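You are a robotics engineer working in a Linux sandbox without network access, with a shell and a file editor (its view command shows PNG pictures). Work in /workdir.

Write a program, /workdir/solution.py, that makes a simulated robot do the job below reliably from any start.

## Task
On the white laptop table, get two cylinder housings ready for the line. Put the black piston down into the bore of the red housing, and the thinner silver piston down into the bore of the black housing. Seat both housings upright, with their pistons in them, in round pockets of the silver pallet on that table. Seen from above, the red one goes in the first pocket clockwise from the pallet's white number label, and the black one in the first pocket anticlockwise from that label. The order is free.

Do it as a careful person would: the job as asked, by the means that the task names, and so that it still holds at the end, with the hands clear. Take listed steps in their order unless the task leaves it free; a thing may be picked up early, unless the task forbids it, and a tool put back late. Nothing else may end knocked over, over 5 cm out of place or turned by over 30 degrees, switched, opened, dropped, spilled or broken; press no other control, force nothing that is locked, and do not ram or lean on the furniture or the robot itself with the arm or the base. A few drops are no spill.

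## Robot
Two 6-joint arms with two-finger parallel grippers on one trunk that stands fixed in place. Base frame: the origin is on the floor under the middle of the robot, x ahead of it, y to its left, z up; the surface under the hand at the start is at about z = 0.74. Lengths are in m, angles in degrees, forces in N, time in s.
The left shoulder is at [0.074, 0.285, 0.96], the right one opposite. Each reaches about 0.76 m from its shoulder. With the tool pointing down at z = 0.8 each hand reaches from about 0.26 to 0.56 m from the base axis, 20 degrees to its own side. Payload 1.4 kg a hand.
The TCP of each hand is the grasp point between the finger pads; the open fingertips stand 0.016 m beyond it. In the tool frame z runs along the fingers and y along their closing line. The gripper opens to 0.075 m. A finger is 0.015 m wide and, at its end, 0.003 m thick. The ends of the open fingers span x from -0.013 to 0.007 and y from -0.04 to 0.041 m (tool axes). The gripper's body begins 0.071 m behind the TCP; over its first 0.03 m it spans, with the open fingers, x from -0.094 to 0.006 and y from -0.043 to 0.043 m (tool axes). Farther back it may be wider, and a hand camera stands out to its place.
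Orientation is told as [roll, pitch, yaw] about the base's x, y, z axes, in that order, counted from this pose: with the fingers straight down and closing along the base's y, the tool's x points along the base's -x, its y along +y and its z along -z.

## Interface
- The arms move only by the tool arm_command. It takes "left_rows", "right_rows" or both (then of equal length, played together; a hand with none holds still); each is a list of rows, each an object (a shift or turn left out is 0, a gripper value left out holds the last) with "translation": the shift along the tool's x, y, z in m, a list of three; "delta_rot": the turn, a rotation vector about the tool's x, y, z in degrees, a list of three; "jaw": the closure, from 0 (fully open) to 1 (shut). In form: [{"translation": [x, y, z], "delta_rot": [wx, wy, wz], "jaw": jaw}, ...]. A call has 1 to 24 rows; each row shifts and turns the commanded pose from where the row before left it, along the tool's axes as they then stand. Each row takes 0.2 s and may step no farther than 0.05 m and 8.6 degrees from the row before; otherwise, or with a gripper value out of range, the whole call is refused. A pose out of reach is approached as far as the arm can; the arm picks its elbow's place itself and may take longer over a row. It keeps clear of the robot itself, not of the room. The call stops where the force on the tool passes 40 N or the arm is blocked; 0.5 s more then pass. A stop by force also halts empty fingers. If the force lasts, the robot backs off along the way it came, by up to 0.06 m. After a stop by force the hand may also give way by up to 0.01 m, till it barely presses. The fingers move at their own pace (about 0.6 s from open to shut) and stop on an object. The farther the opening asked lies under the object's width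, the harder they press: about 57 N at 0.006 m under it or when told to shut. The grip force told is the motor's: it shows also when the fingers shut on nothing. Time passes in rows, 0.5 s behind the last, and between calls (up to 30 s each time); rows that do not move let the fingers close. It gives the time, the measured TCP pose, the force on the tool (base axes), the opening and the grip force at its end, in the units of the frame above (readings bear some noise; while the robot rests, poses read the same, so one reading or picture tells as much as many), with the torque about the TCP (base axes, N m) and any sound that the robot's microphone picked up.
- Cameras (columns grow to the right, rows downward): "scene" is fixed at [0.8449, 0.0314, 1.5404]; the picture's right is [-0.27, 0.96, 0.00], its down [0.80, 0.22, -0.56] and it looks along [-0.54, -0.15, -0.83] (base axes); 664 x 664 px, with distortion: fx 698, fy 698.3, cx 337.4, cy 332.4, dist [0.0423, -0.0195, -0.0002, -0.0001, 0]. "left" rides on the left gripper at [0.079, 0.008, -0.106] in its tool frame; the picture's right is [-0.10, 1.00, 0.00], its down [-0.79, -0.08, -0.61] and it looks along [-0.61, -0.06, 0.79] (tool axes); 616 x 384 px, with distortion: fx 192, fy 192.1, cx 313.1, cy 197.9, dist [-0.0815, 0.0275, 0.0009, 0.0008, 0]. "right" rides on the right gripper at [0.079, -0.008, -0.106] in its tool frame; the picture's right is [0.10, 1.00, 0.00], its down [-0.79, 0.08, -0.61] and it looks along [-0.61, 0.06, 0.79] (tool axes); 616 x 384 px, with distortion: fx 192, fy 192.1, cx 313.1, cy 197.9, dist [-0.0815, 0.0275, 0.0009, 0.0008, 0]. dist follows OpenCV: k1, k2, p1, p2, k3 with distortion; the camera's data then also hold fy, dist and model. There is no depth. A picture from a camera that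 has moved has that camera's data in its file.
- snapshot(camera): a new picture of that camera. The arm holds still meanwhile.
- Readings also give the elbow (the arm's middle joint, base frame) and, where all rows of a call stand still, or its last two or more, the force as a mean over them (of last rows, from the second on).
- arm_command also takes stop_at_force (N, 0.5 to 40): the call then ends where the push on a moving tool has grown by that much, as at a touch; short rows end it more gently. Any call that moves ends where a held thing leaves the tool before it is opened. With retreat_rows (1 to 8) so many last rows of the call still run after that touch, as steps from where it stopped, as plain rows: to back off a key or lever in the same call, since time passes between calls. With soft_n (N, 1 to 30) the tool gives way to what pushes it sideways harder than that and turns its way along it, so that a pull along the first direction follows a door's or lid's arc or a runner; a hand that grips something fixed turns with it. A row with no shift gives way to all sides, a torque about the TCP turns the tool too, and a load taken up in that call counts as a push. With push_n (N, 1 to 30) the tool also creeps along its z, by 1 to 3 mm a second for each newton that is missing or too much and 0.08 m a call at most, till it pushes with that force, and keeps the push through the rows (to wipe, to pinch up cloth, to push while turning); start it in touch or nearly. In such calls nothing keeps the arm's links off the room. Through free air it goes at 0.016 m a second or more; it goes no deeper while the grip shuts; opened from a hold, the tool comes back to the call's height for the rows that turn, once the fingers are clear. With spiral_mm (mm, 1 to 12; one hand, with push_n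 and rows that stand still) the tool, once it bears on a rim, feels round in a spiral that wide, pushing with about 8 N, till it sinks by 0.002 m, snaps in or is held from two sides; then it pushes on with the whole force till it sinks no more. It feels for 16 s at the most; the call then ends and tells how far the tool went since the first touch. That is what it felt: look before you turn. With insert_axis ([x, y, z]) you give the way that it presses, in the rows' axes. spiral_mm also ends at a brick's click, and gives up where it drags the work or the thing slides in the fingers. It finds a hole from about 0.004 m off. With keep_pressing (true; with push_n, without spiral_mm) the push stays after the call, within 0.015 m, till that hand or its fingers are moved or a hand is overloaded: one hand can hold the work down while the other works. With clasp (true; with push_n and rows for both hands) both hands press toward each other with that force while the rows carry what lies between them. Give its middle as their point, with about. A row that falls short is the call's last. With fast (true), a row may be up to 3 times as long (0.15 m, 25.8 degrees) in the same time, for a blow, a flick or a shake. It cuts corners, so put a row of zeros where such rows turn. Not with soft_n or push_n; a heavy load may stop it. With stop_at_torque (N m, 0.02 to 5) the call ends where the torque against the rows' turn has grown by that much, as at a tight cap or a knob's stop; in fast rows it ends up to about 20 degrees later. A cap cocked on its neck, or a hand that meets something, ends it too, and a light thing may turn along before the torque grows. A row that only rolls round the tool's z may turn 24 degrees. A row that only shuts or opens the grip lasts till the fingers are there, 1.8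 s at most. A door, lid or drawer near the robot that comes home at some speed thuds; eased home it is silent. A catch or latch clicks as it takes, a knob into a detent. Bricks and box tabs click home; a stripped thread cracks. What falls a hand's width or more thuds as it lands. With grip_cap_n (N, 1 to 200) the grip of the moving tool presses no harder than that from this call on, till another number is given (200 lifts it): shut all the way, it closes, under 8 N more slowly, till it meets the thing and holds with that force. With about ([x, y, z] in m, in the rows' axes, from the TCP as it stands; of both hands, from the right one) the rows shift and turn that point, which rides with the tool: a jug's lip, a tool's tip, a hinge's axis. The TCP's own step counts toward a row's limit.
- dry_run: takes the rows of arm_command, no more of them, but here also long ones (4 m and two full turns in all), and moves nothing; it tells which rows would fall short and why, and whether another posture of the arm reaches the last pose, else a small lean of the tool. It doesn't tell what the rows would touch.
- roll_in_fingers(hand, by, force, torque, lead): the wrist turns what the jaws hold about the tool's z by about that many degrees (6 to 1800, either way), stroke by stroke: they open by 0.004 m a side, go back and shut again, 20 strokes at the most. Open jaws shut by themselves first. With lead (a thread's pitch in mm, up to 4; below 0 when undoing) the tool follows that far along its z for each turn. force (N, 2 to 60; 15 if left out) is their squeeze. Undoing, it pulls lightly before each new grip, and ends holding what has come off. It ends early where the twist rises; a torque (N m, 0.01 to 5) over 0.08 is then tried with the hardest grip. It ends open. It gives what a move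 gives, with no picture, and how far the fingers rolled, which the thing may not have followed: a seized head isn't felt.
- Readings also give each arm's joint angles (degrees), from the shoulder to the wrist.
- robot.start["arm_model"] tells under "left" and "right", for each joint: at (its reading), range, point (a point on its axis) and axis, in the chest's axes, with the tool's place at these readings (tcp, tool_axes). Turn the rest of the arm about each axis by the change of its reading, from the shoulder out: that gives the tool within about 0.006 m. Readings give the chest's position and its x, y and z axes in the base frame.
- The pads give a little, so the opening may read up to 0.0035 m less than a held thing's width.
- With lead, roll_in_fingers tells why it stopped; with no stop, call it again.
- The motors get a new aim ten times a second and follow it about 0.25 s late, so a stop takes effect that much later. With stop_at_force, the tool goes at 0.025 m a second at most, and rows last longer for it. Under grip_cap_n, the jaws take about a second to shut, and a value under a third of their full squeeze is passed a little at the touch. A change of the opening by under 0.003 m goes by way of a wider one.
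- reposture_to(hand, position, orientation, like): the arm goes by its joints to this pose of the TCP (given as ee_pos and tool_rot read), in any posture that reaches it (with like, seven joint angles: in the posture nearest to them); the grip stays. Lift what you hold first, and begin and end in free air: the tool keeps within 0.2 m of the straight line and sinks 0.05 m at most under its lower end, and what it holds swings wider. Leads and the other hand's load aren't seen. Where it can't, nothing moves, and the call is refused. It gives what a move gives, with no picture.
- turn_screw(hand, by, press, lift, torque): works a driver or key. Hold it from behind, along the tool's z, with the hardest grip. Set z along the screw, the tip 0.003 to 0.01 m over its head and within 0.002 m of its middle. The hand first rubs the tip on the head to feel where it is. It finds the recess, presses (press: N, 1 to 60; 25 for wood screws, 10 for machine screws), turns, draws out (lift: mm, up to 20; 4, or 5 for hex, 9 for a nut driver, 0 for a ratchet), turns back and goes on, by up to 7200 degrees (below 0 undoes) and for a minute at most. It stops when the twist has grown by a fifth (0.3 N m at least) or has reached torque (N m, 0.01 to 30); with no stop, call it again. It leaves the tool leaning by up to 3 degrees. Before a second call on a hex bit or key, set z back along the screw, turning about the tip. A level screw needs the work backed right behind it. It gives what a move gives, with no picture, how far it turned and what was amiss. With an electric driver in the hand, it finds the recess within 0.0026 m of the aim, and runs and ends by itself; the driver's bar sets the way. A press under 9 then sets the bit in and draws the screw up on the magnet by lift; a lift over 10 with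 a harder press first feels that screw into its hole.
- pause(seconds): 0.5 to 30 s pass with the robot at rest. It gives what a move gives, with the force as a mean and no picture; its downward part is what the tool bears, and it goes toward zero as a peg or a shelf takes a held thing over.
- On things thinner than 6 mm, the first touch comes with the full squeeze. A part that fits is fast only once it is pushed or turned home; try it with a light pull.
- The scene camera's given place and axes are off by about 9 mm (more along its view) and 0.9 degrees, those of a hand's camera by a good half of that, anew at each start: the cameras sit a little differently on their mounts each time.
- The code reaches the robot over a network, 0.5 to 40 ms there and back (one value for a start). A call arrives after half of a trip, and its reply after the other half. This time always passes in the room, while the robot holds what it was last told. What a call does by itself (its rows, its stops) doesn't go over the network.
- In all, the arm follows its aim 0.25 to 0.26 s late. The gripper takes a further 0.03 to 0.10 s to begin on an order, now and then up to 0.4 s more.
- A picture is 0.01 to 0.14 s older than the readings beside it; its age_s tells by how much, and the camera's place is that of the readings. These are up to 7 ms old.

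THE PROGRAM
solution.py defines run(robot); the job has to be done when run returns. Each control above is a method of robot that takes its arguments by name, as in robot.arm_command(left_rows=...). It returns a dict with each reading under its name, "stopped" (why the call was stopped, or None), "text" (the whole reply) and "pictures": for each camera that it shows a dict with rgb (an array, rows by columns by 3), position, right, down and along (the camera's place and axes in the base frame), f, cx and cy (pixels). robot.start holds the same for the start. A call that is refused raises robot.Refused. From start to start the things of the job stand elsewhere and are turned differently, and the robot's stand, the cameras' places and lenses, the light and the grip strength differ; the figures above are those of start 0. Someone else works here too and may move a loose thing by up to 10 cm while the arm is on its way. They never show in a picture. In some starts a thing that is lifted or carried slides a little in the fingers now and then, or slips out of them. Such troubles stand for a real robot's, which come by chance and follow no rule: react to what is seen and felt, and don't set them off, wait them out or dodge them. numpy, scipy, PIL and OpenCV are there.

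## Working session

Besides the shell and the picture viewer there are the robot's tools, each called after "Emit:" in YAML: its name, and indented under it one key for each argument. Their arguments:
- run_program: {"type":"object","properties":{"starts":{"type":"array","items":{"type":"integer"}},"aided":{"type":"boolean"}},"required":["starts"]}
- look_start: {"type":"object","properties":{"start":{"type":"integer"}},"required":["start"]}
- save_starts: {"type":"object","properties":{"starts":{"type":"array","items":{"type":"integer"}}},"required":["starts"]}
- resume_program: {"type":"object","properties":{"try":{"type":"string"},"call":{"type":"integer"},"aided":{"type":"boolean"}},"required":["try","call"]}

Start 0 reads:
time_s: 0.0
left_ee_pos: [0.2706, 0.0256, 0.9797]
left_tool_rot: [-0.5, 0.1, -0.3]
left_contact_force: [0.7, 0.4, -0.3]
left_wrist_torque: [0.01, -0.02, 0.03]
left_width: 0.0753
left_grip_force: 0.1
left_joint angles: [47.0, 22.7, 0.0, 77.4, 79.6, 89.6, 46.7]
left_elbow: [0.1443, 0.2109, 1.2059]
right_ee_pos: [0.2965, -0.2591, 1.0089]
right_tool_rot: [0.4, 0.1, 0.0]
right_contact_force: [-0.6, -0.3, 0.4]
right_wrist_torque: [-0.02, 0.04, 0.0]
right_width: 0.0747
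right_grip_force: 0.0
right_joint angles: [8.0, 2.8, 0.0, 95.2, 82.1, 89.6, 8.1]
right_elbow: [0.0967, -0.2966, 1.2244]
chest position: [-0.0002, -0.0001, 0.96]
chest axes: [[1.0, 0.0, 0.0], [0.0, 1.0, 0.0], [0.0, 0.0, 1.0]]
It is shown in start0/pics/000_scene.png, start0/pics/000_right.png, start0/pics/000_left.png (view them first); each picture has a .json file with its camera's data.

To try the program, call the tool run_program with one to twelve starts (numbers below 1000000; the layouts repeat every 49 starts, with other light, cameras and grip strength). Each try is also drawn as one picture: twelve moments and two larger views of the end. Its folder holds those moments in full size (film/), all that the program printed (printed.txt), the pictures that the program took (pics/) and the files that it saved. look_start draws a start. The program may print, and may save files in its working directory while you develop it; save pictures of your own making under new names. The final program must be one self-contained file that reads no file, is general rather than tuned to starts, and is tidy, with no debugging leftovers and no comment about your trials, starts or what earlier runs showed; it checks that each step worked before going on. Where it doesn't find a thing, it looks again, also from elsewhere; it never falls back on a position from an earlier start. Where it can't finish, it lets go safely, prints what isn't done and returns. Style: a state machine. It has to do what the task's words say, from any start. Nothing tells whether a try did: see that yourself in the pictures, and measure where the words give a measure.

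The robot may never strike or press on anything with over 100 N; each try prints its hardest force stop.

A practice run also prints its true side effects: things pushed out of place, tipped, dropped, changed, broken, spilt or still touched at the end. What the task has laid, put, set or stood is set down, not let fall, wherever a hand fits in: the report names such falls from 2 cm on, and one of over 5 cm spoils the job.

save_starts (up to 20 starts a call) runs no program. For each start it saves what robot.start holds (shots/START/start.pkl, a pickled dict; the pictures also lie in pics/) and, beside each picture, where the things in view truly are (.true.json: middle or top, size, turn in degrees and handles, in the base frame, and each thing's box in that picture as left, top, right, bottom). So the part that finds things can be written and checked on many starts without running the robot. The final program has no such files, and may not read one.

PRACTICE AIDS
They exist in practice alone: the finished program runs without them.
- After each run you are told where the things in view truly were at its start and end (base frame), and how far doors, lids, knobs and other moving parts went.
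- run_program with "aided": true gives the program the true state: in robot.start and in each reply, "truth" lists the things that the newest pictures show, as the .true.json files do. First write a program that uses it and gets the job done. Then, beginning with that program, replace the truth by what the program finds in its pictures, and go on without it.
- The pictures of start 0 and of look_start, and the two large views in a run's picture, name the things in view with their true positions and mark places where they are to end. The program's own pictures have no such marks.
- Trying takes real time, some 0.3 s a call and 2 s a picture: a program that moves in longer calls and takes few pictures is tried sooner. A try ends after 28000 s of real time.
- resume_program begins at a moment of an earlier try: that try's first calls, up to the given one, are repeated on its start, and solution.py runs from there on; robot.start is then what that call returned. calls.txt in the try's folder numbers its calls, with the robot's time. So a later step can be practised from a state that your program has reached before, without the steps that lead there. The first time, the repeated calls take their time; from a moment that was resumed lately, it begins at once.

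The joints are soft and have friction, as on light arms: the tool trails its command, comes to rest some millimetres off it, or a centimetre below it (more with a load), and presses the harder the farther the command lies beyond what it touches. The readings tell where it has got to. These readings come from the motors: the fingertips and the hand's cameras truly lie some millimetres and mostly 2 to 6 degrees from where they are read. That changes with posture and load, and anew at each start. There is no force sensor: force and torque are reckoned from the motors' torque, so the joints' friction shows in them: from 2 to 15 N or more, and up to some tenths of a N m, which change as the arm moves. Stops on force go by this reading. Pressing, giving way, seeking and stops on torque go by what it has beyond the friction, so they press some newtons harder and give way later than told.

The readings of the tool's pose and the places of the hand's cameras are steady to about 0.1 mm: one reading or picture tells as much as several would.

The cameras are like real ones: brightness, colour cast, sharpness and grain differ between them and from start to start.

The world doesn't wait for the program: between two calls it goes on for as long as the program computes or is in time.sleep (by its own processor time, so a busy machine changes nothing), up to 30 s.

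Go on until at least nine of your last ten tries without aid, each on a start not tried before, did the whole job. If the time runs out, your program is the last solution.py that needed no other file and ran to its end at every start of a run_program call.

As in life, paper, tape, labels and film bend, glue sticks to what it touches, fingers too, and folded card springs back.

```bash
cd /workdir; ls -laR . | head -50; cat start0/pics/*.json; nproc; free -g; python3 -c "import numpy, scipy, cv2, PIL; print(numpy.__version__, scipy.__version__, cv2.__version__, PIL.__version__)"; python3 --version
```

```text
.:
total 16
drwxr-xr-x  4 agent agent 4096 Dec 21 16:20 .
drwxr-xr-x 22 root  root  4096 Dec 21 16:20 ..
drwxr-xr-x  2 agent agent 4096 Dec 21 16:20 pics
drwxr-xr-x  3 agent agent 4096 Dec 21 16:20 start0

./pics:
total 8
drwxr-xr-x 2 agent agent 4096 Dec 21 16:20 .
drwxr-xr-x 4 agent agent 4096 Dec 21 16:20 ..

./start0:
total 12
drwxr-xr-x 3 agent agent 4096 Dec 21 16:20 .
drwxr-xr-x 4 agent agent 4096 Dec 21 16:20 ..
drwxr-xr-x 2 agent agent 4096 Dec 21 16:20 pics

./start0/pics:
total 1188
drwxr-xr-x 2 agent agent   4096 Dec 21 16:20 .
drwxr-xr-x 3 agent agent   4096 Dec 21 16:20 ..
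-rw-r--r-- 1 agent agent    273 Jan  1  1970 000_left.json
-rw-r--r-- 1 agent agent 315929 Jan  1  1970 000_left.png
-rw-r--r-- 1 agent agent    275 Jan  1  1970 000_right.json
-rw-r--r-- 1 agent agent 334016 Jan  1  1970 000_right.png
-rw-r--r-- 1 agent agent    277 Jan  1  1970 000_scene.json
-rw-r--r-- 1 agent agent 537910 Jan  1  1970 000_scene.png
{"position": [0.1912, 0.035, 1.0854], "right": [0.1038, 0.9946, -0.0083], "down": [0.7872, -0.077, 0.6118], "along": [0.6079, -0.07, -0.791], "f": 192.0, "cx": 313.1, "cy": 197.9, "fy": 192.1, "dist": [-0.0815, 0.0275, 0.0009, 0.0008, 0], "model": "radial", "age_s": 0.041}{"position": [0.2165, -0.2676, 1.1148], "right": [-0.0954, 0.9954, 0.0084], "down": [0.7879, 0.0704, 0.6117], "along": [0.6083, 0.065, -0.791], "f": 192.0, "cx": 313.1, "cy": 197.9, "fy": 192.1, "dist": [-0.0815, 0.0275, 0.0009, 0.0008, 0], "model": "radial", "age_s": 0.028}{"position": [0.8449, 0.0314, 1.5404], "right": [-0.2699, 0.9629, 0.0], "down": [0.7995, 0.2241, -0.5572], "along": [-0.5366, -0.1504, -0.8304], "f": 698.0, "cx": 337.4, "cy": 332.4, "fy": 698.3, "dist": [0.0423, -0.0195, -0.0002, -0.0001, 0], "model": "radial", "age_s": 0.08}2
               total        used        free      shared  buff/cache   available
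Mem:               3           0           3           0           0           3
Swap:              0           0           0
2.3.5 1.16.1 4.12.0 12.3.0
Python 3.13.15
```

View /workdir/start0/pics/000_scene.png

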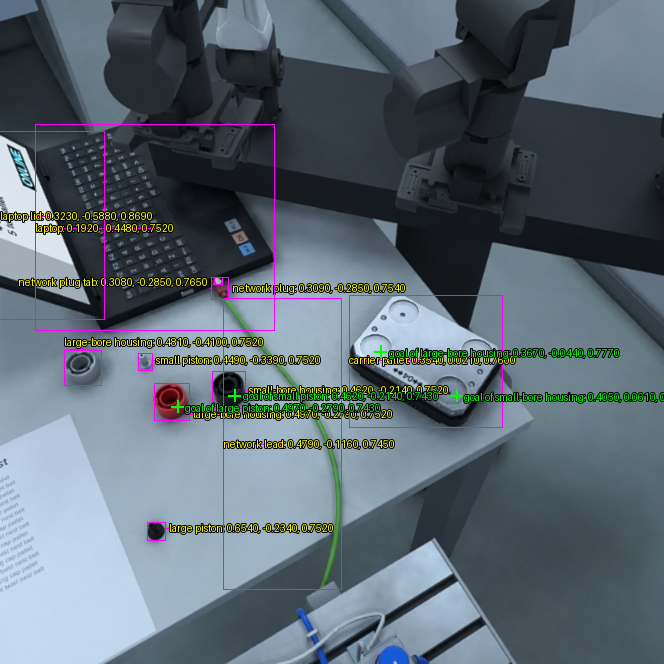

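View /workdir/start0/pics/000_right.png

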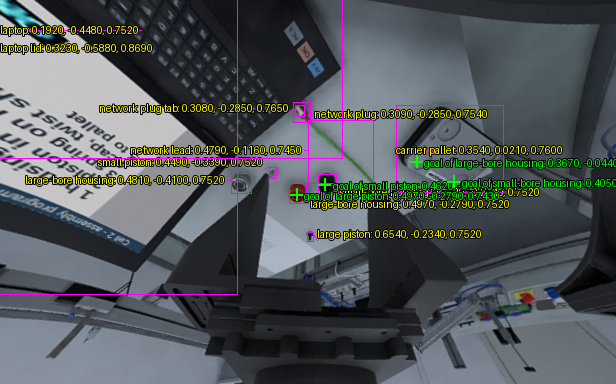

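View /workdir/start0/pics/000_left.png

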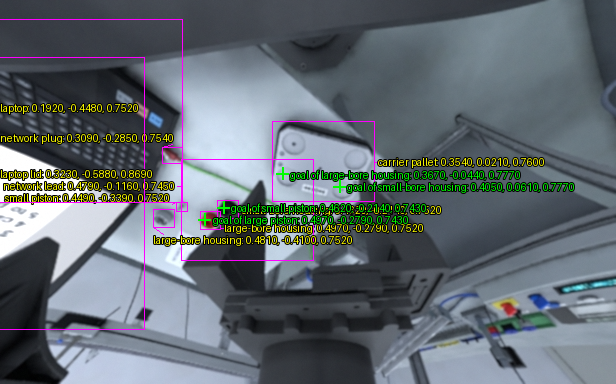

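Emit:
save_starts:
  starts: [0,1,2,3,4,5,6,7,8,9,10,11,12,13,14,15,16,17,18,19]

```text
shots/0: start.pkl, pics/000_scene.true.json, pics/000_right.true.json, pics/000_left.true.json
shots/1: start.pkl, pics/000_scene.true.json, pics/000_right.true.json, pics/000_left.true.json
shots/2: start.pkl, pics/000_scene.true.json, pics/000_right.true.json, pics/000_left.true.json
shots/3: start.pkl, pics/000_scene.true.json, pics/000_right.true.json, pics/000_left.true.json
shots/4: start.pkl, pics/000_scene.true.json, pics/000_right.true.json, pics/000_left.true.json
shots/5: start.pkl, pics/000_scene.true.json, pics/000_right.true.json, pics/000_left.true.json
shots/6: start.pkl, pics/000_scene.true.json, pics/000_right.true.json, pics/000_left.true.json
shots/7: start.pkl, pics/000_scene.true.json, pics/000_right.true.json, pics/000_left.true.json
shots/8: start.pkl, pics/000_scene.true.json, pics/000_right.true.json, pics/000_left.true.json
shots/9: start.pkl, pics/000_scene.true.json, pics/000_right.true.json, pics/000_left.true.json
shots/10: start.pkl, pics/000_scene.true.json, pics/000_right.true.json, pics/000_left.true.json
shots/11: start.pkl, pics/000_scene.true.json, pics/000_right.true.json, pics/000_left.true.json
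shots/12: start.pkl, pics/000_scene.true.json, pics/000_right.true.json, pics/000_left.true.json
shots/13: start.pkl, pics/000_scene.true.json, pics/000_right.true.json, pics/000_left.true.json
shots/14: start.pkl, pics/000_scene.true.json, pics/000_right.true.json, pics/000_left.true.json
shots/15: start.pkl, pics/000_scene.true.json, pics/000_right.true.json, pics/000_left.true.json
shots/16: start.pkl, pics/000_scene.true.json, pics/000_right.true.json, pics/000_left.true.json
shots/17: start.pkl, pics/000_scene.true.json, pics/000_right.true.json, pics/000_left.true.json
shots/18: start.pkl, pics/000_scene.true.json, pics/000_right.true.json, pics/000_left.true.json
shots/19: start.pkl, pics/000_scene.true.json, pics/000_right.true.json, pics/000_left.true.json
```

Emit:
look_start:
  start: 1

```text
time_s: 0.0
left_ee_pos: [0.3654, 0.4647, 0.9359]
left_tool_rot: [0.6, -0.4, 0.2]
left_contact_force: [0.3, -0.3, 0.3]
left_wrist_torque: [0.0, 0.03, -0.02]
left_width: 0.075
left_grip_force: 0.1
left_joint angles: [-25.1, 25.2, 0.0, 83.7, 70.4, 90.4, -24.8]
left_elbow: [0.1802, 0.3551, 1.1984]
right_ee_pos: [0.3195, -0.2318, 0.9859]
right_tool_rot: [0.5, -0.3, -0.1]
right_contact_force: [0.2, 0.1, 0.3]
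right_wrist_torque: [0.0, 0.0, 0.01]
right_width: 0.0751
right_grip_force: 0.1
right_joint angles: [12.4, 8.1, 0.0, 94.6, 77.0, 89.6, 12.5]
right_elbow: [0.1203, -0.2892, 1.2223]
chest position: [0.0001, 0.0001, 0.9601]
chest axes: [[1.0, 0.0, 0.0], [0.0, 1.0, 0.0], [0.0, 0.0, 1.0]]
pictures: runs/002_start1/pics/000_scene.png, runs/002_start1/pics/000_right.png, runs/002_start1/pics/000_left.png
```

Emit:
save_starts:
  starts: [20,21,22,23,24,25,26,27,28,29,30,31,32,33,34,35,36,37,38,39]

```text
shots/20: start.pkl, pics/000_scene.true.json, pics/000_right.true.json, pics/000_left.true.json
shots/21: start.pkl, pics/000_scene.true.json, pics/000_right.true.json, pics/000_left.true.json
shots/22: start.pkl, pics/000_scene.true.json, pics/000_right.true.json, pics/000_left.true.json
shots/23: start.pkl, pics/000_scene.true.json, pics/000_right.true.json, pics/000_left.true.json
shots/24: start.pkl, pics/000_scene.true.json, pics/000_right.true.json, pics/000_left.true.json
shots/25: start.pkl, pics/000_scene.true.json, pics/000_right.true.json, pics/000_left.true.json
shots/26: start.pkl, pics/000_scene.true.json, pics/000_right.true.json, pics/000_left.true.json
shots/27: start.pkl, pics/000_scene.true.json, pics/000_right.true.json, pics/000_left.true.json
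shots/28: start.pkl, pics/000_scene.true.json, pics/000_right.true.json, pics/000_left.true.json
shots/29: start.pkl, pics/000_scene.true.json, pics/000_right.true.json, pics/000_left.true.json
shots/30: start.pkl, pics/000_scene.true.json, pics/000_right.true.json, pics/000_left.true.json
shots/31: start.pkl, pics/000_scene.true.json, pics/000_right.true.json, pics/000_left.true.json
shots/32: start.pkl, pics/000_scene.true.json, pics/000_right.true.json, pics/000_left.true.json
shots/33: start.pkl, pics/000_scene.true.json, pics/000_right.true.json, pics/000_left.true.json
shots/34: start.pkl, pics/000_scene.true.json, pics/000_right.true.json, pics/000_left.true.json
shots/35: start.pkl, pics/000_scene.true.json, pics/000_right.true.json, pics/000_left.true.json
shots/36: start.pkl, pics/000_scene.true.json, pics/000_right.true.json, pics/000_left.true.json
shots/37: start.pkl, pics/000_scene.true.json, pics/000_right.true.json, pics/000_left.true.json
shots/38: start.pkl, pics/000_scene.true.json, pics/000_right.true.json, pics/000_left.true.json
shots/39: start.pkl, pics/000_scene.true.json, pics/000_right.true.json, pics/000_left.true.json
```

```bash
cd /workdir; ls shots/0 shots/0/pics; cat shots/0/pics/000_scene.true.json; echo; python3 -c "
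import pickle
d=pickle.load(open('shots/0/start.pkl','rb'))
for k,v in d.items():
    if k=='pictures':
        for c,p in v.items():
            print(c,{a:(b if a!='rgb' else b.shape) for a,b in p.items()})
    else: print(k,repr(v))
"
```

```text
shots/0:
pics
start.pkl

shots/0/pics:
000_left.json
000_left.png
000_left.true.json
000_right.json
000_right.png
000_right.true.json
000_scene.json
000_scene.png
000_scene.true.json
{"time_s": 0.0, "things": [{"name": "large piston", "centre": [0.654, -0.234, 0.752], "size": [0.02, 0.019, 0.024], "yaw": -20.0, "tilt": 0, "foot_top_z": [0.74, 0.764], "box": [147, 522, 165, 540]}, {"name": "housing red", "top": [0.497, -0.279, 0.743], "size": [0.021, 0.021], "yaw": -120.0}, {"name": "small piston", "centre": [0.449, -0.339, 0.752], "size": [0.016, 0.016, 0.024], "yaw": -133.0, "tilt": 0, "foot_top_z": [0.74, 0.764], "box": [138, 353, 152, 370]}, {"name": "housing black", "top": [0.462, -0.214, 0.743], "size": [0.017, 0.017], "yaw": -99.0}, {"name": "large-bore housing", "centre": [0.497, -0.279, 0.752], "size": [0.04, 0.04, 0.025], "yaw": -130.0, "tilt": 0, "foot_top_z": [0.74, 0.765], "box": [154, 383, 189, 420]}, {"name": "fourth pocket of pallet 04", "top": [0.367, -0.044, 0.777], "size": [0.042, 0.042], "yaw": -20.0}, {"name": "small-bore housing", "centre": [0.462, -0.214, 0.752], "size": [0.04, 0.04, 0.025], "yaw": -5.0, "tilt": 0, "foot_top_z": [0.74, 0.765], "box": [212, 371, 245, 408]}, {"name": "second pocket of pallet 04", "top": [0.405, 0.061, 0.777], "size": [0.042, 0.042], "yaw": -20.0}, {"name": "carrier pallet", "centre": [0.354, 0.021, 0.76], "size": [0.124, 0.177, 0.041], "yaw": -20.0, "tilt": 0, "foot_top_z": [0.74, 0.781], "box": [349, 295, 502, 427]}, {"name": "network plug tab", "centre": [0.308, -0.285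, 0.765], "handles": [[0.311, -0.283, 0.768]], "moves": "turns", "axis": [-0.68, 0.73, 0.0], "pivot": [0.301, -0.292, 0.761], "now": -0.0, "shut_open": [0.0, 18.0], "box": [214, 277, 222, 284]}, {"name": "network plug", "centre": [0.309, -0.285, 0.754], "size": [0.046, 0.014, 0.012], "yaw": -137.0, "tilt": 0, "foot_top_z": [0.748, 0.76], "box": [211, 277, 228, 299]}, {"name": "laptop", "centre": [0.192, -0.448, 0.752], "size": [0.37, 0.262, 0.024], "yaw": -137.0, "tilt": 0, "foot_top_z": [0.74, 0.764], "box": [35, 124, 274, 330]}, {"name": "network lead", "centre": [0.479, -0.116, 0.745], "corners": [[0.327, -0.268, 0.754], [0.668, -0.03, 0.75], [0.668, -0.03, 0.75], [0.327, -0.268, 0.754]], "top_z": 0.754, "box": [223, 298, 341, 589]}, {"name": "large-bore housing", "centre": [0.481, -0.41, 0.752], "size": [0.04, 0.04, 0.025], "yaw": 135.0, "tilt": 0, "foot_top_z": [0.74, 0.765], "box": [64, 350, 101, 385]}, {"name": "laptop lid", "centre": [0.323, -0.588, 0.869], "handles": [[0.37, -0.639, 0.968]], "moves": "turns", "axis": [0.73, 0.68, 0.0], "pivot": [0.273, -0.535, 0.769], "now": 125.1, "shut_open": [0.0, 135.0], "box": [-2, 131, 104, 319]}]}
stopped None
text 'time_s: 0.0\nleft_ee_pos: [0.2706, 0.0256, 0.9797]\nleft_tool_rot: [-0.5, 0.1, -0.3]\nleft_contact_force: [0.7, 0.4, -0.3]\nleft_wrist_torque: [0.01, -0.02, 0.03]\nleft_width: 0.0753\nleft_grip_force: 0.1\nleft_joint angles: [47.0, 22.7, 0.0, 77.4, 79.6, 89.6, 46.7]\nleft_elbow: [0.1443, 0.2109, 1.2059]\nright_ee_pos: [0.2965, -0.2591, 1.0089]\nright_tool_rot: [0.4, 0.1, 0.0]\nright_contact_force: [-0.6, -0.3, 0.4]\nright_wrist_torque: [-0.02, 0.04, 0.0]\nright_width: 0.0747\nright_grip_force: 0.0\nright_joint angles: [8.0, 2.8, 0.0, 95.2, 82.1, 89.6, 8.1]\nright_elbow: [0.0967, -0.2966, 1.2244]\nchest position: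 [-0.0002, -0.0001, 0.96]\nchest axes: [[1.0, 0.0, 0.0], [0.0, 1.0, 0.0], [0.0, 0.0, 1.0]]'
time_s 0.0
left_ee_pos [0.2706, 0.0256, 0.9797]
left_tool_rot [-0.5, 0.1, -0.3]
left_contact_force [0.7, 0.4, -0.3]
left_wrist_torque [0.01, -0.02, 0.03]
left_width 0.0753
left_grip_force 0.1
left_joint angles [47.0, 22.7, 0.0, 77.4, 79.6, 89.6, 46.7]
left_elbow [0.1443, 0.2109, 1.2059]
right_ee_pos [0.2965, -0.2591, 1.0089]
right_tool_rot [0.4, 0.1, 0.0]
right_contact_force [-0.6, -0.3, 0.4]
right_wrist_torque [-0.02, 0.04, 0.0]
right_width 0.0747
right_grip_force 0.0
right_joint angles [8.0, 2.8, 0.0, 95.2, 82.1, 89.6, 8.1]
right_elbow [0.0967, -0.2966, 1.2244]
chest position [-0.0002, -0.0001, 0.96]
chest axes [[1.0, 0.0, 0.0], [0.0, 1.0, 0.0], [0.0, 0.0, 1.0]]
scene {'position': array([0.8449, 0.0314, 1.5404]), 'right': array([-0.2699,  0.9629,  0.    ]), 'down': array([ 0.7995,  0.2241, -0.5572]), 'along': array([-0.5366, -0.1504, -0.8304]), 'f': 698.0, 'cx': 337.4, 'cy': 332.4, 'fy': 698.3, 'dist': array([ 0.0423, -0.0195, -0.0002, -0.0001,  0.    ]), 'model': 'radial', 'age_s': 0.08, 'rgb': (664, 664, 3)}
right {'position': array([ 0.2165, -0.2676,  1.1148]), 'right': array([-0.0954,  0.9954,  0.0084]), 'down': array([0.7879, 0.0704, 0.6117]), 'along': array([ 0.6083,  0.065 , -0.791 ]), 'f': 192.0, 'cx': 313.1, 'cy': 197.9, 'fy': 192.1, 'dist': array([-0.0815,  0.0275,  0.0009,  0.0008,  0.    ]), 'model': 'radial', 'age_s': 0.028, 'rgb': (384, 616, 3)}
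left {'position': array([0.1912, 0.035 , 1.0854]), 'right': array([ 0.1038,  0.9946, -0.0083]), 'down': array([ 0.7872, -0.077 ,  0.6118]), 'along': array([ 0.6079, -0.07  , -0.791 ]), 'f': 192.0, 'cx': 313.1, 'cy': 197.9, 'fy': 192.1, 'dist': array([-0.0815,  0.0275,  0.0009,  0.0008,  0.    ]), 'model': 'radial', 'age_s': 0.041, 'rgb': (384, 616, 3)}
arm_model {'left': {'at': [46.97, 22.66, 0.0, 77.42, 79.62, 89.56, 46.68], 'range': [[-148.0, 173.0], [-88.0, 118.0], [0.0, 0.0], [2.0, 175.0], [-88.0, 88.0], [2.0, 178.0], [-118.0, 118.0]], 'point': [[0.06, 0.3, -0.0409], [0.0736, 0.2854, 0.0], [0.0736, 0.2854, 0.0], [0.143, 0.211, 0.2436], [0.3148, 0.027, 0.2598], [0.342, -0.0021, 0.186], [0.315, 0.0264, 0.1505]], 'axis': [[0.0, 0.0, -1.0], [0.731, 0.6824, 0.0], [0.0, 0.0, 0.0], [0.731, 0.6824, 0.0], [0.731, 0.6824, 0.0], [0.6824, -0.731, 0.0051], [0.0021, 0.009, 1.0]], 'slides': [False, False, False, False, False, False, False], 'tcp': [0.2707, 0.0255, 0.0196], 'tool_axes': [[-1.0, 0.0051, 0.0021], [0.0051, 0.9999, -0.009], [-0.0021, -0.009, -1.0]]}, 'right': {'at': [8.04, 2.79, 0.0, 95.21, 82.06, 89.57, 8.07], 'range': [[-148.0, 173.0], [-88.0, 118.0], [0.0, 0.0], [2.0, 175.0], [-88.0, 88.0], [2.0, 178.0], [-118.0, 118.0]], 'point': [[0.06, -0.3, -0.0409], [0.0798, -0.2972, 0.0], [0.0798, -0.2972, 0.0], [0.0925, -0.2954, 0.2637], [0.341, -0.2603, 0.289], [0.3801, -0.2548, 0.215], [0.3409, -0.26, 0.1797]], 'axis': [[0.0, 0.0, 1.0], [-0.1399, 0.9902, 0.0], [0.0, 0.0, 0.0], [-0.1399, 0.9902, 0.0], [-0.1399, 0.9902, 0.0], [-0.9902, -0.1399, 0.0011], [-0.0021, 0.0073, -1.0]], 'slides': [False, False, False, False, False, False, False], 'tcp': [0.2966, -0.2591, 0.0488], 'tool_axes': [[-1.0, 0.0004, 0.0021], [0.0005, 1.0, 0.0073], [-0.0021, 0.0073, -1.0]]}}
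```

View /workdir/runs/002_start1/pics/000_scene.png

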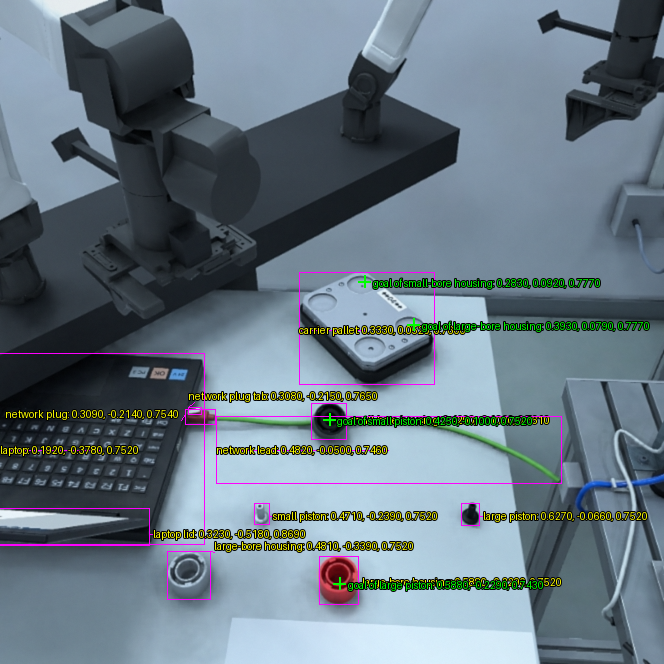

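Emit:
save_starts:
  starts: [40,41,42,43,44,45,46,47,48,49,50,51,52,53,54,55,56,57,58,59]

```text
shots/40: start.pkl, pics/000_scene.true.json, pics/000_right.true.json, pics/000_left.true.json
shots/41: start.pkl, pics/000_scene.true.json, pics/000_right.true.json, pics/000_left.true.json
shots/42: start.pkl, pics/000_scene.true.json, pics/000_right.true.json, pics/000_left.true.json
shots/43: start.pkl, pics/000_scene.true.json, pics/000_right.true.json, pics/000_left.true.json
shots/44: start.pkl, pics/000_scene.true.json, pics/000_right.true.json, pics/000_left.true.json
shots/45: start.pkl, pics/000_scene.true.json, pics/000_right.true.json, pics/000_left.true.json
shots/46: start.pkl, pics/000_scene.true.json, pics/000_right.true.json, pics/000_left.true.json
shots/47: start.pkl, pics/000_scene.true.json, pics/000_right.true.json, pics/000_left.true.json
shots/48: start.pkl, pics/000_scene.true.json, pics/000_right.true.json, pics/000_left.true.json
shots/49: start.pkl, pics/000_scene.true.json, pics/000_right.true.json, pics/000_left.true.json
shots/50: start.pkl, pics/000_scene.true.json, pics/000_right.true.json, pics/000_left.true.json
shots/51: start.pkl, pics/000_scene.true.json, pics/000_right.true.json, pics/000_left.true.json
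shots/52: start.pkl, pics/000_scene.true.json, pics/000_right.true.json, pics/000_left.true.json
shots/53: start.pkl, pics/000_scene.true.json, pics/000_right.true.json, pics/000_left.true.json
shots/54: start.pkl, pics/000_scene.true.json, pics/000_right.true.json, pics/000_left.true.json
shots/55: start.pkl, pics/000_scene.true.json, pics/000_right.true.json, pics/000_left.true.json
shots/56: start.pkl, pics/000_scene.true.json, pics/000_right.true.json, pics/000_left.true.json
shots/57: start.pkl, pics/000_scene.true.json, pics/000_right.true.json, pics/000_left.true.json
shots/58: start.pkl, pics/000_scene.true.json, pics/000_right.true.json, pics/000_left.true.json
shots/59: start.pkl, pics/000_scene.true.json, pics/000_right.true.json, pics/000_left.true.json
```

```bash
cd /workdir; mkdir -p dev; cat > dev/summ.py <<'E'
import json,pickle,glob,numpy as np
for s in range(60):
    T={}
    for c in ('scene','left','right'):
        try: t=json.load(open(f'shots/{s}/pics/000_{c}.true.json'))['things']
        except: continue
        for x in t:
            key=x['name']
            p=x.get('centre',x.get('top'))
            T.setdefault(key,[])
            if not any(np.allclose(p,y.get('centre',y.get('top'))) for y in T[key]): T[key].append(x)
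    d=pickle.load(open(f'shots/{s}/start.pkl','rb'))
    def f(n): return ' '.join(str(x.get('centre',x.get('top')))+('t%d'%x['tilt'] if x.get('tilt') else '') for x in T.get(n,[]))
    print(s,'LP',f('large piston'),'SP',f('small piston'),'LH',f('large-bore housing'),'SH',f('small-bore housing'),'PAL',f('carrier pallet'),T['carrier pallet'][0]['yaw'] if 'carrier pallet' in T else None,'cam',d['pictures']['scene']['position'])
E
python3 dev/summ.py
```

```text
0 LP [0.654, -0.234, 0.752] SP [0.449, -0.339, 0.752] LH [0.497, -0.279, 0.752] [0.481, -0.41, 0.752] SH [0.462, -0.214, 0.752] PAL [0.354, 0.021, 0.76] -20.0 cam [0.8449 0.0314 1.5404]
1 LP [0.627, -0.066, 0.752] SP [0.471, -0.239, 0.752] LH [0.588, -0.229, 0.752] [0.481, -0.339, 0.752] SH [0.429, -0.102, 0.761]t29 PAL [0.333, 0.052, 0.76] 83.0 cam [ 0.8584 -0.4708  1.444 ]
2 LP [0.548, -0.223, 0.752] SP [0.577, -0.308, 0.752] LH [0.595, -0.26, 0.752] [0.516, -0.375, 0.752] SH [0.474, -0.179, 0.752] PAL [0.359, -0.072, 0.76] 136.0 cam [ 0.6932 -0.5757  1.4497]
3 LP [0.722, -0.152, 0.752] SP [0.559, -0.354, 0.752] LH [0.643, -0.247, 0.752] [0.516, -0.375, 0.752] SH [0.545, -0.301, 0.752] PAL [0.389, 0.018, 0.76] 78.0 cam [ 0.8128 -0.885   1.632 ]
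4 LP [0.709, -0.232, 0.752] SP [0.607, -0.32, 0.752] LH [0.677, -0.28, 0.752] [0.552, -0.41, 0.752] SH [0.515, -0.298, 0.752] PAL [0.325, -0.066, 0.76] -122.0 cam [ 1.0664 -0.2293  1.3706]
5 LP [0.684, -0.165, 0.752] SP [0.484, -0.46, 0.752] LH [0.556, -0.327, 0.752] [0.552, -0.41, 0.752] SH [0.485, -0.141, 0.762]t19 PAL [0.356, -0.068, 0.76] -136.0 cam [0.9646 0.131  1.4309]
6 LP [0.668, -0.173, 0.752] SP [0.434, -0.378, 0.752] LH [0.477, -0.277, 0.752] [0.481, -0.41, 0.752] SH [0.399, -0.31, 0.752] PAL  None cam [ 0.9675 -0.258   1.5199]
7 LP [0.643, -0.154, 0.752] SP [0.511, -0.275, 0.752] LH [0.706, -0.18, 0.752] [0.552, -0.339, 0.752] SH [0.57, -0.255, 0.752] PAL [0.457, 0.069, 0.76] -5.0 cam [0.5005 0.6093 1.8298]
8 LP [0.714, -0.096, 0.752] SP [0.524, -0.438, 0.752] LH [0.58, -0.279, 0.752] [0.516, -0.375, 0.752] SH [0.444, -0.175, 0.752] PAL [0.381, 0.011, 0.76] 12.0 cam [1.0277 0.0277 1.4857]
9 LP [0.61, -0.204, 0.752] SP [0.51, -0.245, 0.752] LH [0.588, -0.293, 0.752] [0.516, -0.375, 0.752] SH [0.357, -0.058, 0.752] PAL [0.281, -0.018, 0.76] 138.0 cam [ 1.0382 -0.1432  1.3177]
10 LP [0.679, -0.218, 0.752] SP [0.547, -0.246, 0.752] LH [0.503, -0.272, 0.752] [0.516, -0.375, 0.752] SH [0.474, -0.144, 0.752] PAL [0.404, 0.035, 0.76] -156.0 cam [ 0.7972 -0.6143  1.8689]
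11 LP [0.731, -0.168, 0.752] SP [0.52, -0.233, 0.752] LH [0.664, -0.234, 0.752] [0.552, -0.339, 0.752] SH [0.53, -0.076, 0.752] PAL [0.462, 0.107, 0.76] 173.0 cam [ 1.0151 -0.4412  1.3037]
12 LP [0.648, -0.264, 0.752] SP [0.561, -0.239, 0.752] LH [0.574, -0.338, 0.752] [0.552, -0.41, 0.752] SH [0.464, -0.121, 0.76]t90 PAL [0.398, -0.033, 0.76] 135.0 cam [0.7502 0.2223 1.5105]
13 LP [0.665, -0.219, 0.752] SP [0.546, -0.392, 0.752] LH [0.606, -0.366, 0.752] [0.516, -0.445, 0.752] SH [0.52, -0.346, 0.752] PAL [0.369, -0.068, 0.76] -13.0 cam [ 0.7201 -0.7391  1.3511]
14 LP [0.656, -0.337, 0.752] SP [0.461, -0.345, 0.752] LH [0.699, -0.248, 0.752] [0.552, -0.41, 0.752] SH [0.525, -0.177, 0.752] PAL [0.377, -0.09, 0.76] 142.0 cam [ 0.8569 -0.354   1.557 ]
15 LP [0.557, -0.174, 0.752] SP [0.597, -0.378, 0.752] LH [0.663, -0.218, 0.752] [0.552, -0.339, 0.752] SH [0.385, -0.132, 0.76]t90 PAL [0.44, 0.109, 0.76] 113.0 cam [ 0.8586 -0.4701  1.5023]
16 LP [0.619, -0.306, 0.752] SP [0.5, -0.332, 0.752] LH [0.602, -0.226, 0.752] [0.516, -0.445, 0.752] SH [0.491, -0.238, 0.752] PAL [0.369, -0.044, 0.76] 48.0 cam [0.4085 0.5693 1.3139]
17 LP [0.618, -0.303, 0.752] SP [0.477, -0.419, 0.752] LH [0.524, -0.284, 0.752] [0.516, -0.375, 0.752] SH [0.464, -0.256, 0.752] PAL [0.4, 0.004, 0.76] -93.0 cam [ 1.1447 -0.4732  1.6659]
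18 LP [0.626, -0.19, 0.752] SP [0.433, -0.387, 0.752] LH [0.608, -0.253, 0.752] [0.481, -0.41, 0.752] SH [0.372, -0.251, 0.752] PAL [0.332, -0.073, 0.76] 10.0 cam [ 0.6258 -0.6815  1.4259]
19 LP [0.708, -0.111, 0.752] SP [0.566, -0.32, 0.752] LH [0.589, -0.226, 0.752] [0.587, -0.375, 0.752] SH [0.653, -0.263, 0.752] PAL [0.431, 0.021, 0.76] 35.0 cam [ 1.0128 -0.0852  1.4466]
20 LP [0.564, -0.272, 0.752] SP [0.455, -0.298, 0.752] LH [0.629, -0.158, 0.752] [0.481, -0.339, 0.752] SH [0.416, -0.124, 0.752] PAL [0.328, -0.031, 0.76] 149.0 cam [ 0.7783 -0.2663  1.557 ]
21 LP [0.695, -0.196, 0.752] SP [0.485, -0.28, 0.752] LH [0.635, -0.264, 0.752] [0.516, -0.375, 0.752] SH [0.418, -0.258, 0.752] PAL [0.432, 0.046, 0.76] -106.0 cam [0.9438 0.1826 1.4149]
22 LP [0.576, -0.152, 0.752] SP [0.447, -0.346, 0.752] LH [0.513, -0.32, 0.752] [0.481, -0.41, 0.752] SH [0.373, -0.25, 0.752] PAL  None cam [1.0044 0.136  1.4204]
23 LP [0.696, -0.144, 0.752] SP [0.472, -0.335, 0.752] LH [0.552, -0.227, 0.752] [0.516, -0.375, 0.752] SH [0.491, -0.135, 0.752] PAL [0.393, 0.017, 0.76] -39.0 cam [ 0.8428 -0.2211  1.5513]
24 LP [0.741, -0.13, 0.752] SP [0.535, -0.322, 0.752] LH [0.561, -0.257, 0.752] [0.552, -0.41, 0.752] SH [0.605, -0.325, 0.752] PAL [0.412, -0.104, 0.76] -43.0 cam [0.3745 0.5184 1.2932]
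25 LP [0.664, -0.152, 0.752] SP [0.404, -0.255, 0.752] LH [0.479, -0.208, 0.752] [0.481, -0.339, 0.752] SH [0.339, -0.114, 0.752] PAL [0.373, 0.055, 0.76] -27.0 cam [ 0.8935 -0.4462  1.3673]
26 LP [0.552, -0.148, 0.752] SP [0.542, -0.261, 0.752] LH [0.501, -0.161, 0.752] [0.481, -0.339, 0.752] SH [0.464, -0.105, 0.752] PAL [0.345, 0.059, 0.76] 130.0 cam [ 0.9954 -0.2308  1.2939]
27 LP [0.515, -0.281, 0.752] SP [0.535, -0.358, 0.752] LH [0.641, -0.309, 0.752] [0.516, -0.445, 0.752] SH [0.434, -0.255, 0.752] PAL [0.39, -0.074, 0.76] -67.0 cam [ 0.6358 -0.5941  1.5351]
28 LP [0.635, -0.201, 0.752] SP [0.525, -0.293, 0.752] LH [0.556, -0.25, 0.752] [0.516, -0.375, 0.752] SH [0.524, -0.148, 0.752] PAL [0.418, 0.012, 0.76] -125.0 cam [ 1.0388 -0.1016  1.2861]
29 LP [0.683, -0.202, 0.752] SP [0.547, -0.356, 0.752] LH [0.675, -0.276, 0.752] [0.552, -0.41, 0.752] SH [0.61, -0.344, 0.752] PAL [0.453, 0.016, 0.76] -34.0 cam [0.4975 0.4243 1.4492]
30 LP [0.659, -0.168, 0.752] SP [0.592, -0.265, 0.752] LH [0.62, -0.207, 0.752] [0.552, -0.339, 0.752] SH [0.525, -0.175, 0.752] PAL [0.44, 0.085, 0.76] 8.0 cam [0.835  0.4581 1.3143]
31 LP [0.772, -0.161, 0.752] SP [0.506, -0.322, 0.752] LH [0.632, -0.321, 0.752] [0.552, -0.41, 0.752] SH [0.493, -0.148, 0.764]t21 PAL [0.477, 0.034, 0.76] -43.0 cam [0.464  0.4569 1.4589]
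32 LP [0.59, -0.287, 0.752] SP [0.56, -0.315, 0.752] LH [0.637, -0.334, 0.752] [0.587, -0.375, 0.752] SH [0.517, -0.204, 0.752] PAL [0.326, -0.074, 0.76] -50.0 cam [0.6265 0.4112 1.3428]
33 LP [0.653, -0.081, 0.752] SP [0.542, -0.251, 0.752] LH [0.548, -0.145, 0.752] [0.481, -0.339, 0.752] SH [0.421, -0.148, 0.752] PAL  None cam [ 0.8125 -0.4721  1.4503]
34 LP [0.529, -0.356, 0.752] SP [0.506, -0.296, 0.752] LH [0.602, -0.32, 0.752] [0.516, -0.445, 0.752] SH [0.415, -0.243, 0.753] PAL [0.385, 0.013, 0.76] 126.0 cam [ 0.8428 -0.4017  1.5009]
35 LP [0.612, -0.346, 0.752] SP [0.52, -0.32, 0.752] LH [0.557, -0.273, 0.752] [0.552, -0.41, 0.752] SH [0.468, -0.226, 0.752] PAL [0.421, -0.04, 0.76] 174.0 cam [ 0.9267 -0.1759  1.4718]
36 LP [0.655, -0.207, 0.752] SP [0.555, -0.308, 0.752] LH [0.624, -0.284, 0.752] [0.552, -0.41, 0.752] SH [0.418, -0.236, 0.754]t4 PAL [0.352, -0.112, 0.76] -43.0 cam [ 0.9932 -0.1406  1.3692]
37 LP [0.598, -0.219, 0.752] SP [0.413, -0.338, 0.752] LH [0.502, -0.321, 0.752] [0.445, -0.375, 0.752] SH [0.336, -0.22, 0.752] PAL [0.31, 0.06, 0.76] -134.0 cam [ 1.0111 -0.2285  1.3404]
38 LP [0.534, 0.423, 0.752] [0.381, 0.67, 0.818] SP [0.79, 0.244, 0.752] [0.401, 0.65, 0.818] LH [0.639, 0.286, 0.752] SH [0.5, 0.332, 0.752] PAL [0.445, 0.025, 0.76] -140.0 cam [0.9878 0.5792 1.3811]
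39 LP [0.672, -0.223, 0.752] SP [0.511, -0.327, 0.752] LH [0.534, -0.227, 0.752] [0.481, -0.41, 0.752] SH [0.369, -0.217, 0.752] PAL [0.368, -0.045, 0.76] 134.0 cam [ 0.7248 -0.4199  1.5724]
40 LP [0.617, -0.307, 0.752] SP [0.585, -0.261, 0.752] LH [0.638, -0.143, 0.752] [0.516, -0.375, 0.752] SH [0.568, -0.329, 0.752] PAL [0.414, 0.069, 0.76] -161.0 cam [ 1.0788 -0.1648  1.3113]
41 LP [0.7, -0.181, 0.752] SP [0.536, -0.201, 0.752] LH [0.61, -0.229, 0.752] [0.552, -0.339, 0.752] SH [0.49, -0.17, 0.752] PAL [0.36, -0.029, 0.76] 162.0 cam [ 0.8959 -0.4409  1.4405]
42 LP [0.726, -0.059, 0.752] SP [0.52, -0.387, 0.752] LH [0.646, -0.111, 0.752] [0.552, -0.339, 0.752] SH [0.588, -0.289, 0.752] PAL [0.458, 0.079, 0.76] -47.0 cam [ 1.0821 -0.2643  1.3796]
43 LP [0.681, -0.257, 0.752] SP [0.518, -0.48, 0.752] LH [0.59, -0.295, 0.752] [0.552, -0.41, 0.752] SH [0.459, -0.245, 0.752] PAL [0.394, 0.029, 0.76] 130.0 cam [ 0.943  -0.0051  1.5453]
44 LP [0.554, -0.272, 0.752] SP [0.511, -0.375, 0.752] LH [0.612, -0.131, 0.752] [0.481, -0.339, 0.752] SH [0.4, -0.134, 0.759]t20 PAL [0.397, 0.068, 0.76] 32.0 cam [1.0134 0.0027 1.4096]
45 LP [0.651, -0.262, 0.752] SP [0.588, -0.329, 0.752] LH [0.507, -0.299, 0.752] [0.552, -0.41, 0.752] SH [0.52, -0.205, 0.752] PAL [0.397, -0.103, 0.76] -45.0 cam [ 0.9781 -0.4736  1.3016]
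46 LP [0.709, -0.217, 0.752] SP [0.519, -0.481, 0.752] LH [0.621, -0.339, 0.752] [0.552, -0.41, 0.752] SH [0.377, -0.189, 0.752] PAL [0.462, 0.03, 0.76] 171.0 cam [ 1.0123 -0.4208  1.4203]
47 LP [0.624, -0.069, 0.752] SP [0.438, -0.416, 0.752] LH [0.637, -0.152, 0.752] [0.481, -0.339, 0.752] SH [0.468, -0.095, 0.752] PAL [0.388, 0.078, 0.76] 134.0 cam [ 1.1549 -0.5847  1.6034]
48 LP [0.723, -0.103, 0.752] SP [0.497, -0.241, 0.752] LH [0.67, -0.185, 0.752] [0.516, -0.375, 0.752] SH [0.581, -0.234, 0.752] PAL [0.331, -0.018, 0.76] -55.0 cam [ 1.0446 -0.3322  1.3263]
49 LP [0.654, -0.234, 0.752] SP [0.449, -0.339, 0.752] LH [0.497, -0.279, 0.752] [0.481, -0.41, 0.752] SH [0.462, -0.214, 0.752] PAL [0.354, 0.021, 0.76] -20.0 cam [ 0.9472 -0.1836  1.4523]
50 LP [0.627, -0.066, 0.752] SP [0.471, -0.239, 0.752] LH [0.588, -0.229, 0.752] [0.481, -0.339, 0.752] SH [0.429, -0.102, 0.761]t29 PAL [0.333, 0.052, 0.76] 83.0 cam [0.9972 0.1029 1.545 ]
51 LP [0.548, -0.223, 0.752] SP [0.577, -0.308, 0.752] LH [0.595, -0.26, 0.752] [0.516, -0.375, 0.752] SH [0.474, -0.179, 0.752] PAL [0.359, -0.072, 0.76] 136.0 cam [ 0.8954 -0.2495  1.4454]
52 LP [0.722, -0.152, 0.752] SP [0.559, -0.354, 0.752] LH [0.643, -0.247, 0.752] [0.516, -0.375, 0.752] SH [0.545, -0.301, 0.752] PAL [0.389, 0.018, 0.76] 78.0 cam [ 0.9889 -0.0646  1.4793]
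53 LP [0.709, -0.232, 0.752] SP [0.607, -0.32, 0.752] LH [0.677, -0.28, 0.752] [0.552, -0.41, 0.752] SH [0.515, -0.298, 0.752] PAL [0.325, -0.066, 0.76] -122.0 cam [ 1.0248 -0.2743  1.4138]
54 LP [0.684, -0.165, 0.752] SP [0.484, -0.46, 0.752] LH [0.556, -0.327, 0.752] [0.552, -0.41, 0.752] SH [0.485, -0.141, 0.762]t19 PAL [0.356, -0.068, 0.76] -136.0 cam [ 1.0531 -0.1703  1.3463]
55 LP [0.668, -0.173, 0.752] SP [0.434, -0.378, 0.752] LH [0.477, -0.277, 0.752] [0.481, -0.41, 0.752] SH [0.399, -0.31, 0.752] PAL [0.415, 0.025, 0.76] 28.0 cam [ 0.8228 -0.3526  1.5212]
56 LP [0.643, -0.154, 0.752] SP [0.511, -0.275, 0.752] LH [0.706, -0.18, 0.752] [0.552, -0.339, 0.752] SH [0.57, -0.255, 0.752] PAL [0.457, 0.069, 0.76] -6.0 cam [0.8672 0.4854 1.2863]
57 LP [0.714, -0.096, 0.752] SP [0.524, -0.438, 0.752] LH [0.58, -0.279, 0.752] [0.516, -0.375, 0.752] SH [0.444, -0.175, 0.752] PAL [0.381, 0.011, 0.76] 12.0 cam [ 0.9006 -0.518   1.429 ]
58 LP [0.61, -0.204, 0.752] SP [0.51, -0.245, 0.752] LH [0.588, -0.293, 0.752] [0.516, -0.375, 0.752] SH [0.357, -0.058, 0.752] PAL [0.281, -0.018, 0.76] 138.0 cam [0.9283 0.2446 1.35  ]
59 LP [0.679, -0.218, 0.752] SP [0.547, -0.246, 0.752] LH [0.503, -0.272, 0.752] [0.516, -0.375, 0.752] SH [0.474, -0.144, 0.752] PAL [0.404, 0.035, 0.76] -156.0 cam [0.311  0.5043 1.4918]
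```

```bash
cd /workdir; cat > dev/common.py <<'E'
import json,pickle,glob,numpy as np,cv2
def load(s):
    return pickle.load(open(f'/workdir/shots/{s}/start.pkl','rb'))
def truth(s):
    T={}
    for c in ('scene','left','right'):
        try: t=json.load(open(f'/workdir/shots/{s}/pics/000_{c}.true.json'))['things']
        except: continue
        for x in t:
            key=x['name']
            p=x.get('centre',x.get('top'))
            T.setdefault(key,[])
            if not any(np.allclose(p,y.get('centre',y.get('top'))) for y in T[key]): T[key].append(x)
    return T
def montage(ims,cols,path,labels=None):
    h=max(i.shape[0] for i in ims);w=max(i.shape[1] for i in ims)
    rows=(len(ims)+cols-1)//cols
    M=np.zeros((rows*h,cols*w,3),np.uint8)
    for k,i in enumerate(ims):
        i=np.ascontiguousarray(i).copy()
        if i.ndim==2: i=np.dstack([i]*3)
        if labels: cv2.putText(i,str(labels[k]),(4,18),0,0.6,(255,255,0),2)
        M[k//cols*h:k//cols*h+i.shape[0],k%cols*w:k%cols*w+i.shape[1]]=i
    cv2.imwrite(path,M[:,:,::-1])
E
cd dev; python3 -c "
from common import *
for k in range(5):
    ss=list(range(k*12,k*12+12))
    montage([cv2.resize(load(s)['pictures']['scene']['rgb'],(500,500),interpolation=cv2.INTER_AREA) for s in ss],4,f'/workdir/pics/m{k}.png',ss)
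print(set(load(s)['pictures']['scene']['rgb'].shape for s in range(60)),[load(s)['pictures']['scene']['f'] for s in range(60)])
print(set(load(s)['pictures']['right']['rgb'].shape for s in range(60)),[load(s)['pictures']['right']['f'] for s in range(60)])
"
```

```text
{(664, 664, 3)} [698.0, 726.9, 722.3, 887.2, 786.1, 736.4, 778.9, 887.2, 711.8, 857.4, 887.2, 759.7, 579.1, 771.5, 628.3, 642.4, 686.0, 887.2, 780.6, 841.2, 637.4, 649.1, 732.5, 677.9, 632.9, 739.3, 824.5, 797.7, 836.1, 703.6, 602.1, 653.1, 601.9, 772.1, 664.9, 782.3, 753.0, 618.7, 715.2, 670.4, 783.6, 686.1, 663.7, 632.2, 718.5, 785.7, 730.6, 887.2, 745.5, 743.9, 863.2, 694.4, 708.2, 666.5, 799.7, 688.6, 603.5, 754.5, 608.9, 887.2]
{(384, 616, 3)} [192.0, 192.0, 192.0, 192.0, 192.0, 192.0, 192.0, 192.0, 192.0, 192.0, 192.0, 192.0, 192.0, 192.0, 192.0, 192.0, 192.0, 192.0, 192.0, 192.0, 192.0, 192.0, 192.0, 192.0, 192.0, 192.0, 192.0, 192.0, 192.0, 192.0, 192.0, 192.0, 192.0, 192.0, 192.0, 192.0, 192.0, 192.0, 192.0, 192.0, 192.0, 192.0, 192.0, 192.0, 192.0, 192.0, 192.0, 192.0, 192.0, 192.0, 192.0, 192.0, 192.0, 192.0, 192.0, 192.0, 192.0, 192.0, 192.0, 192.0]
```

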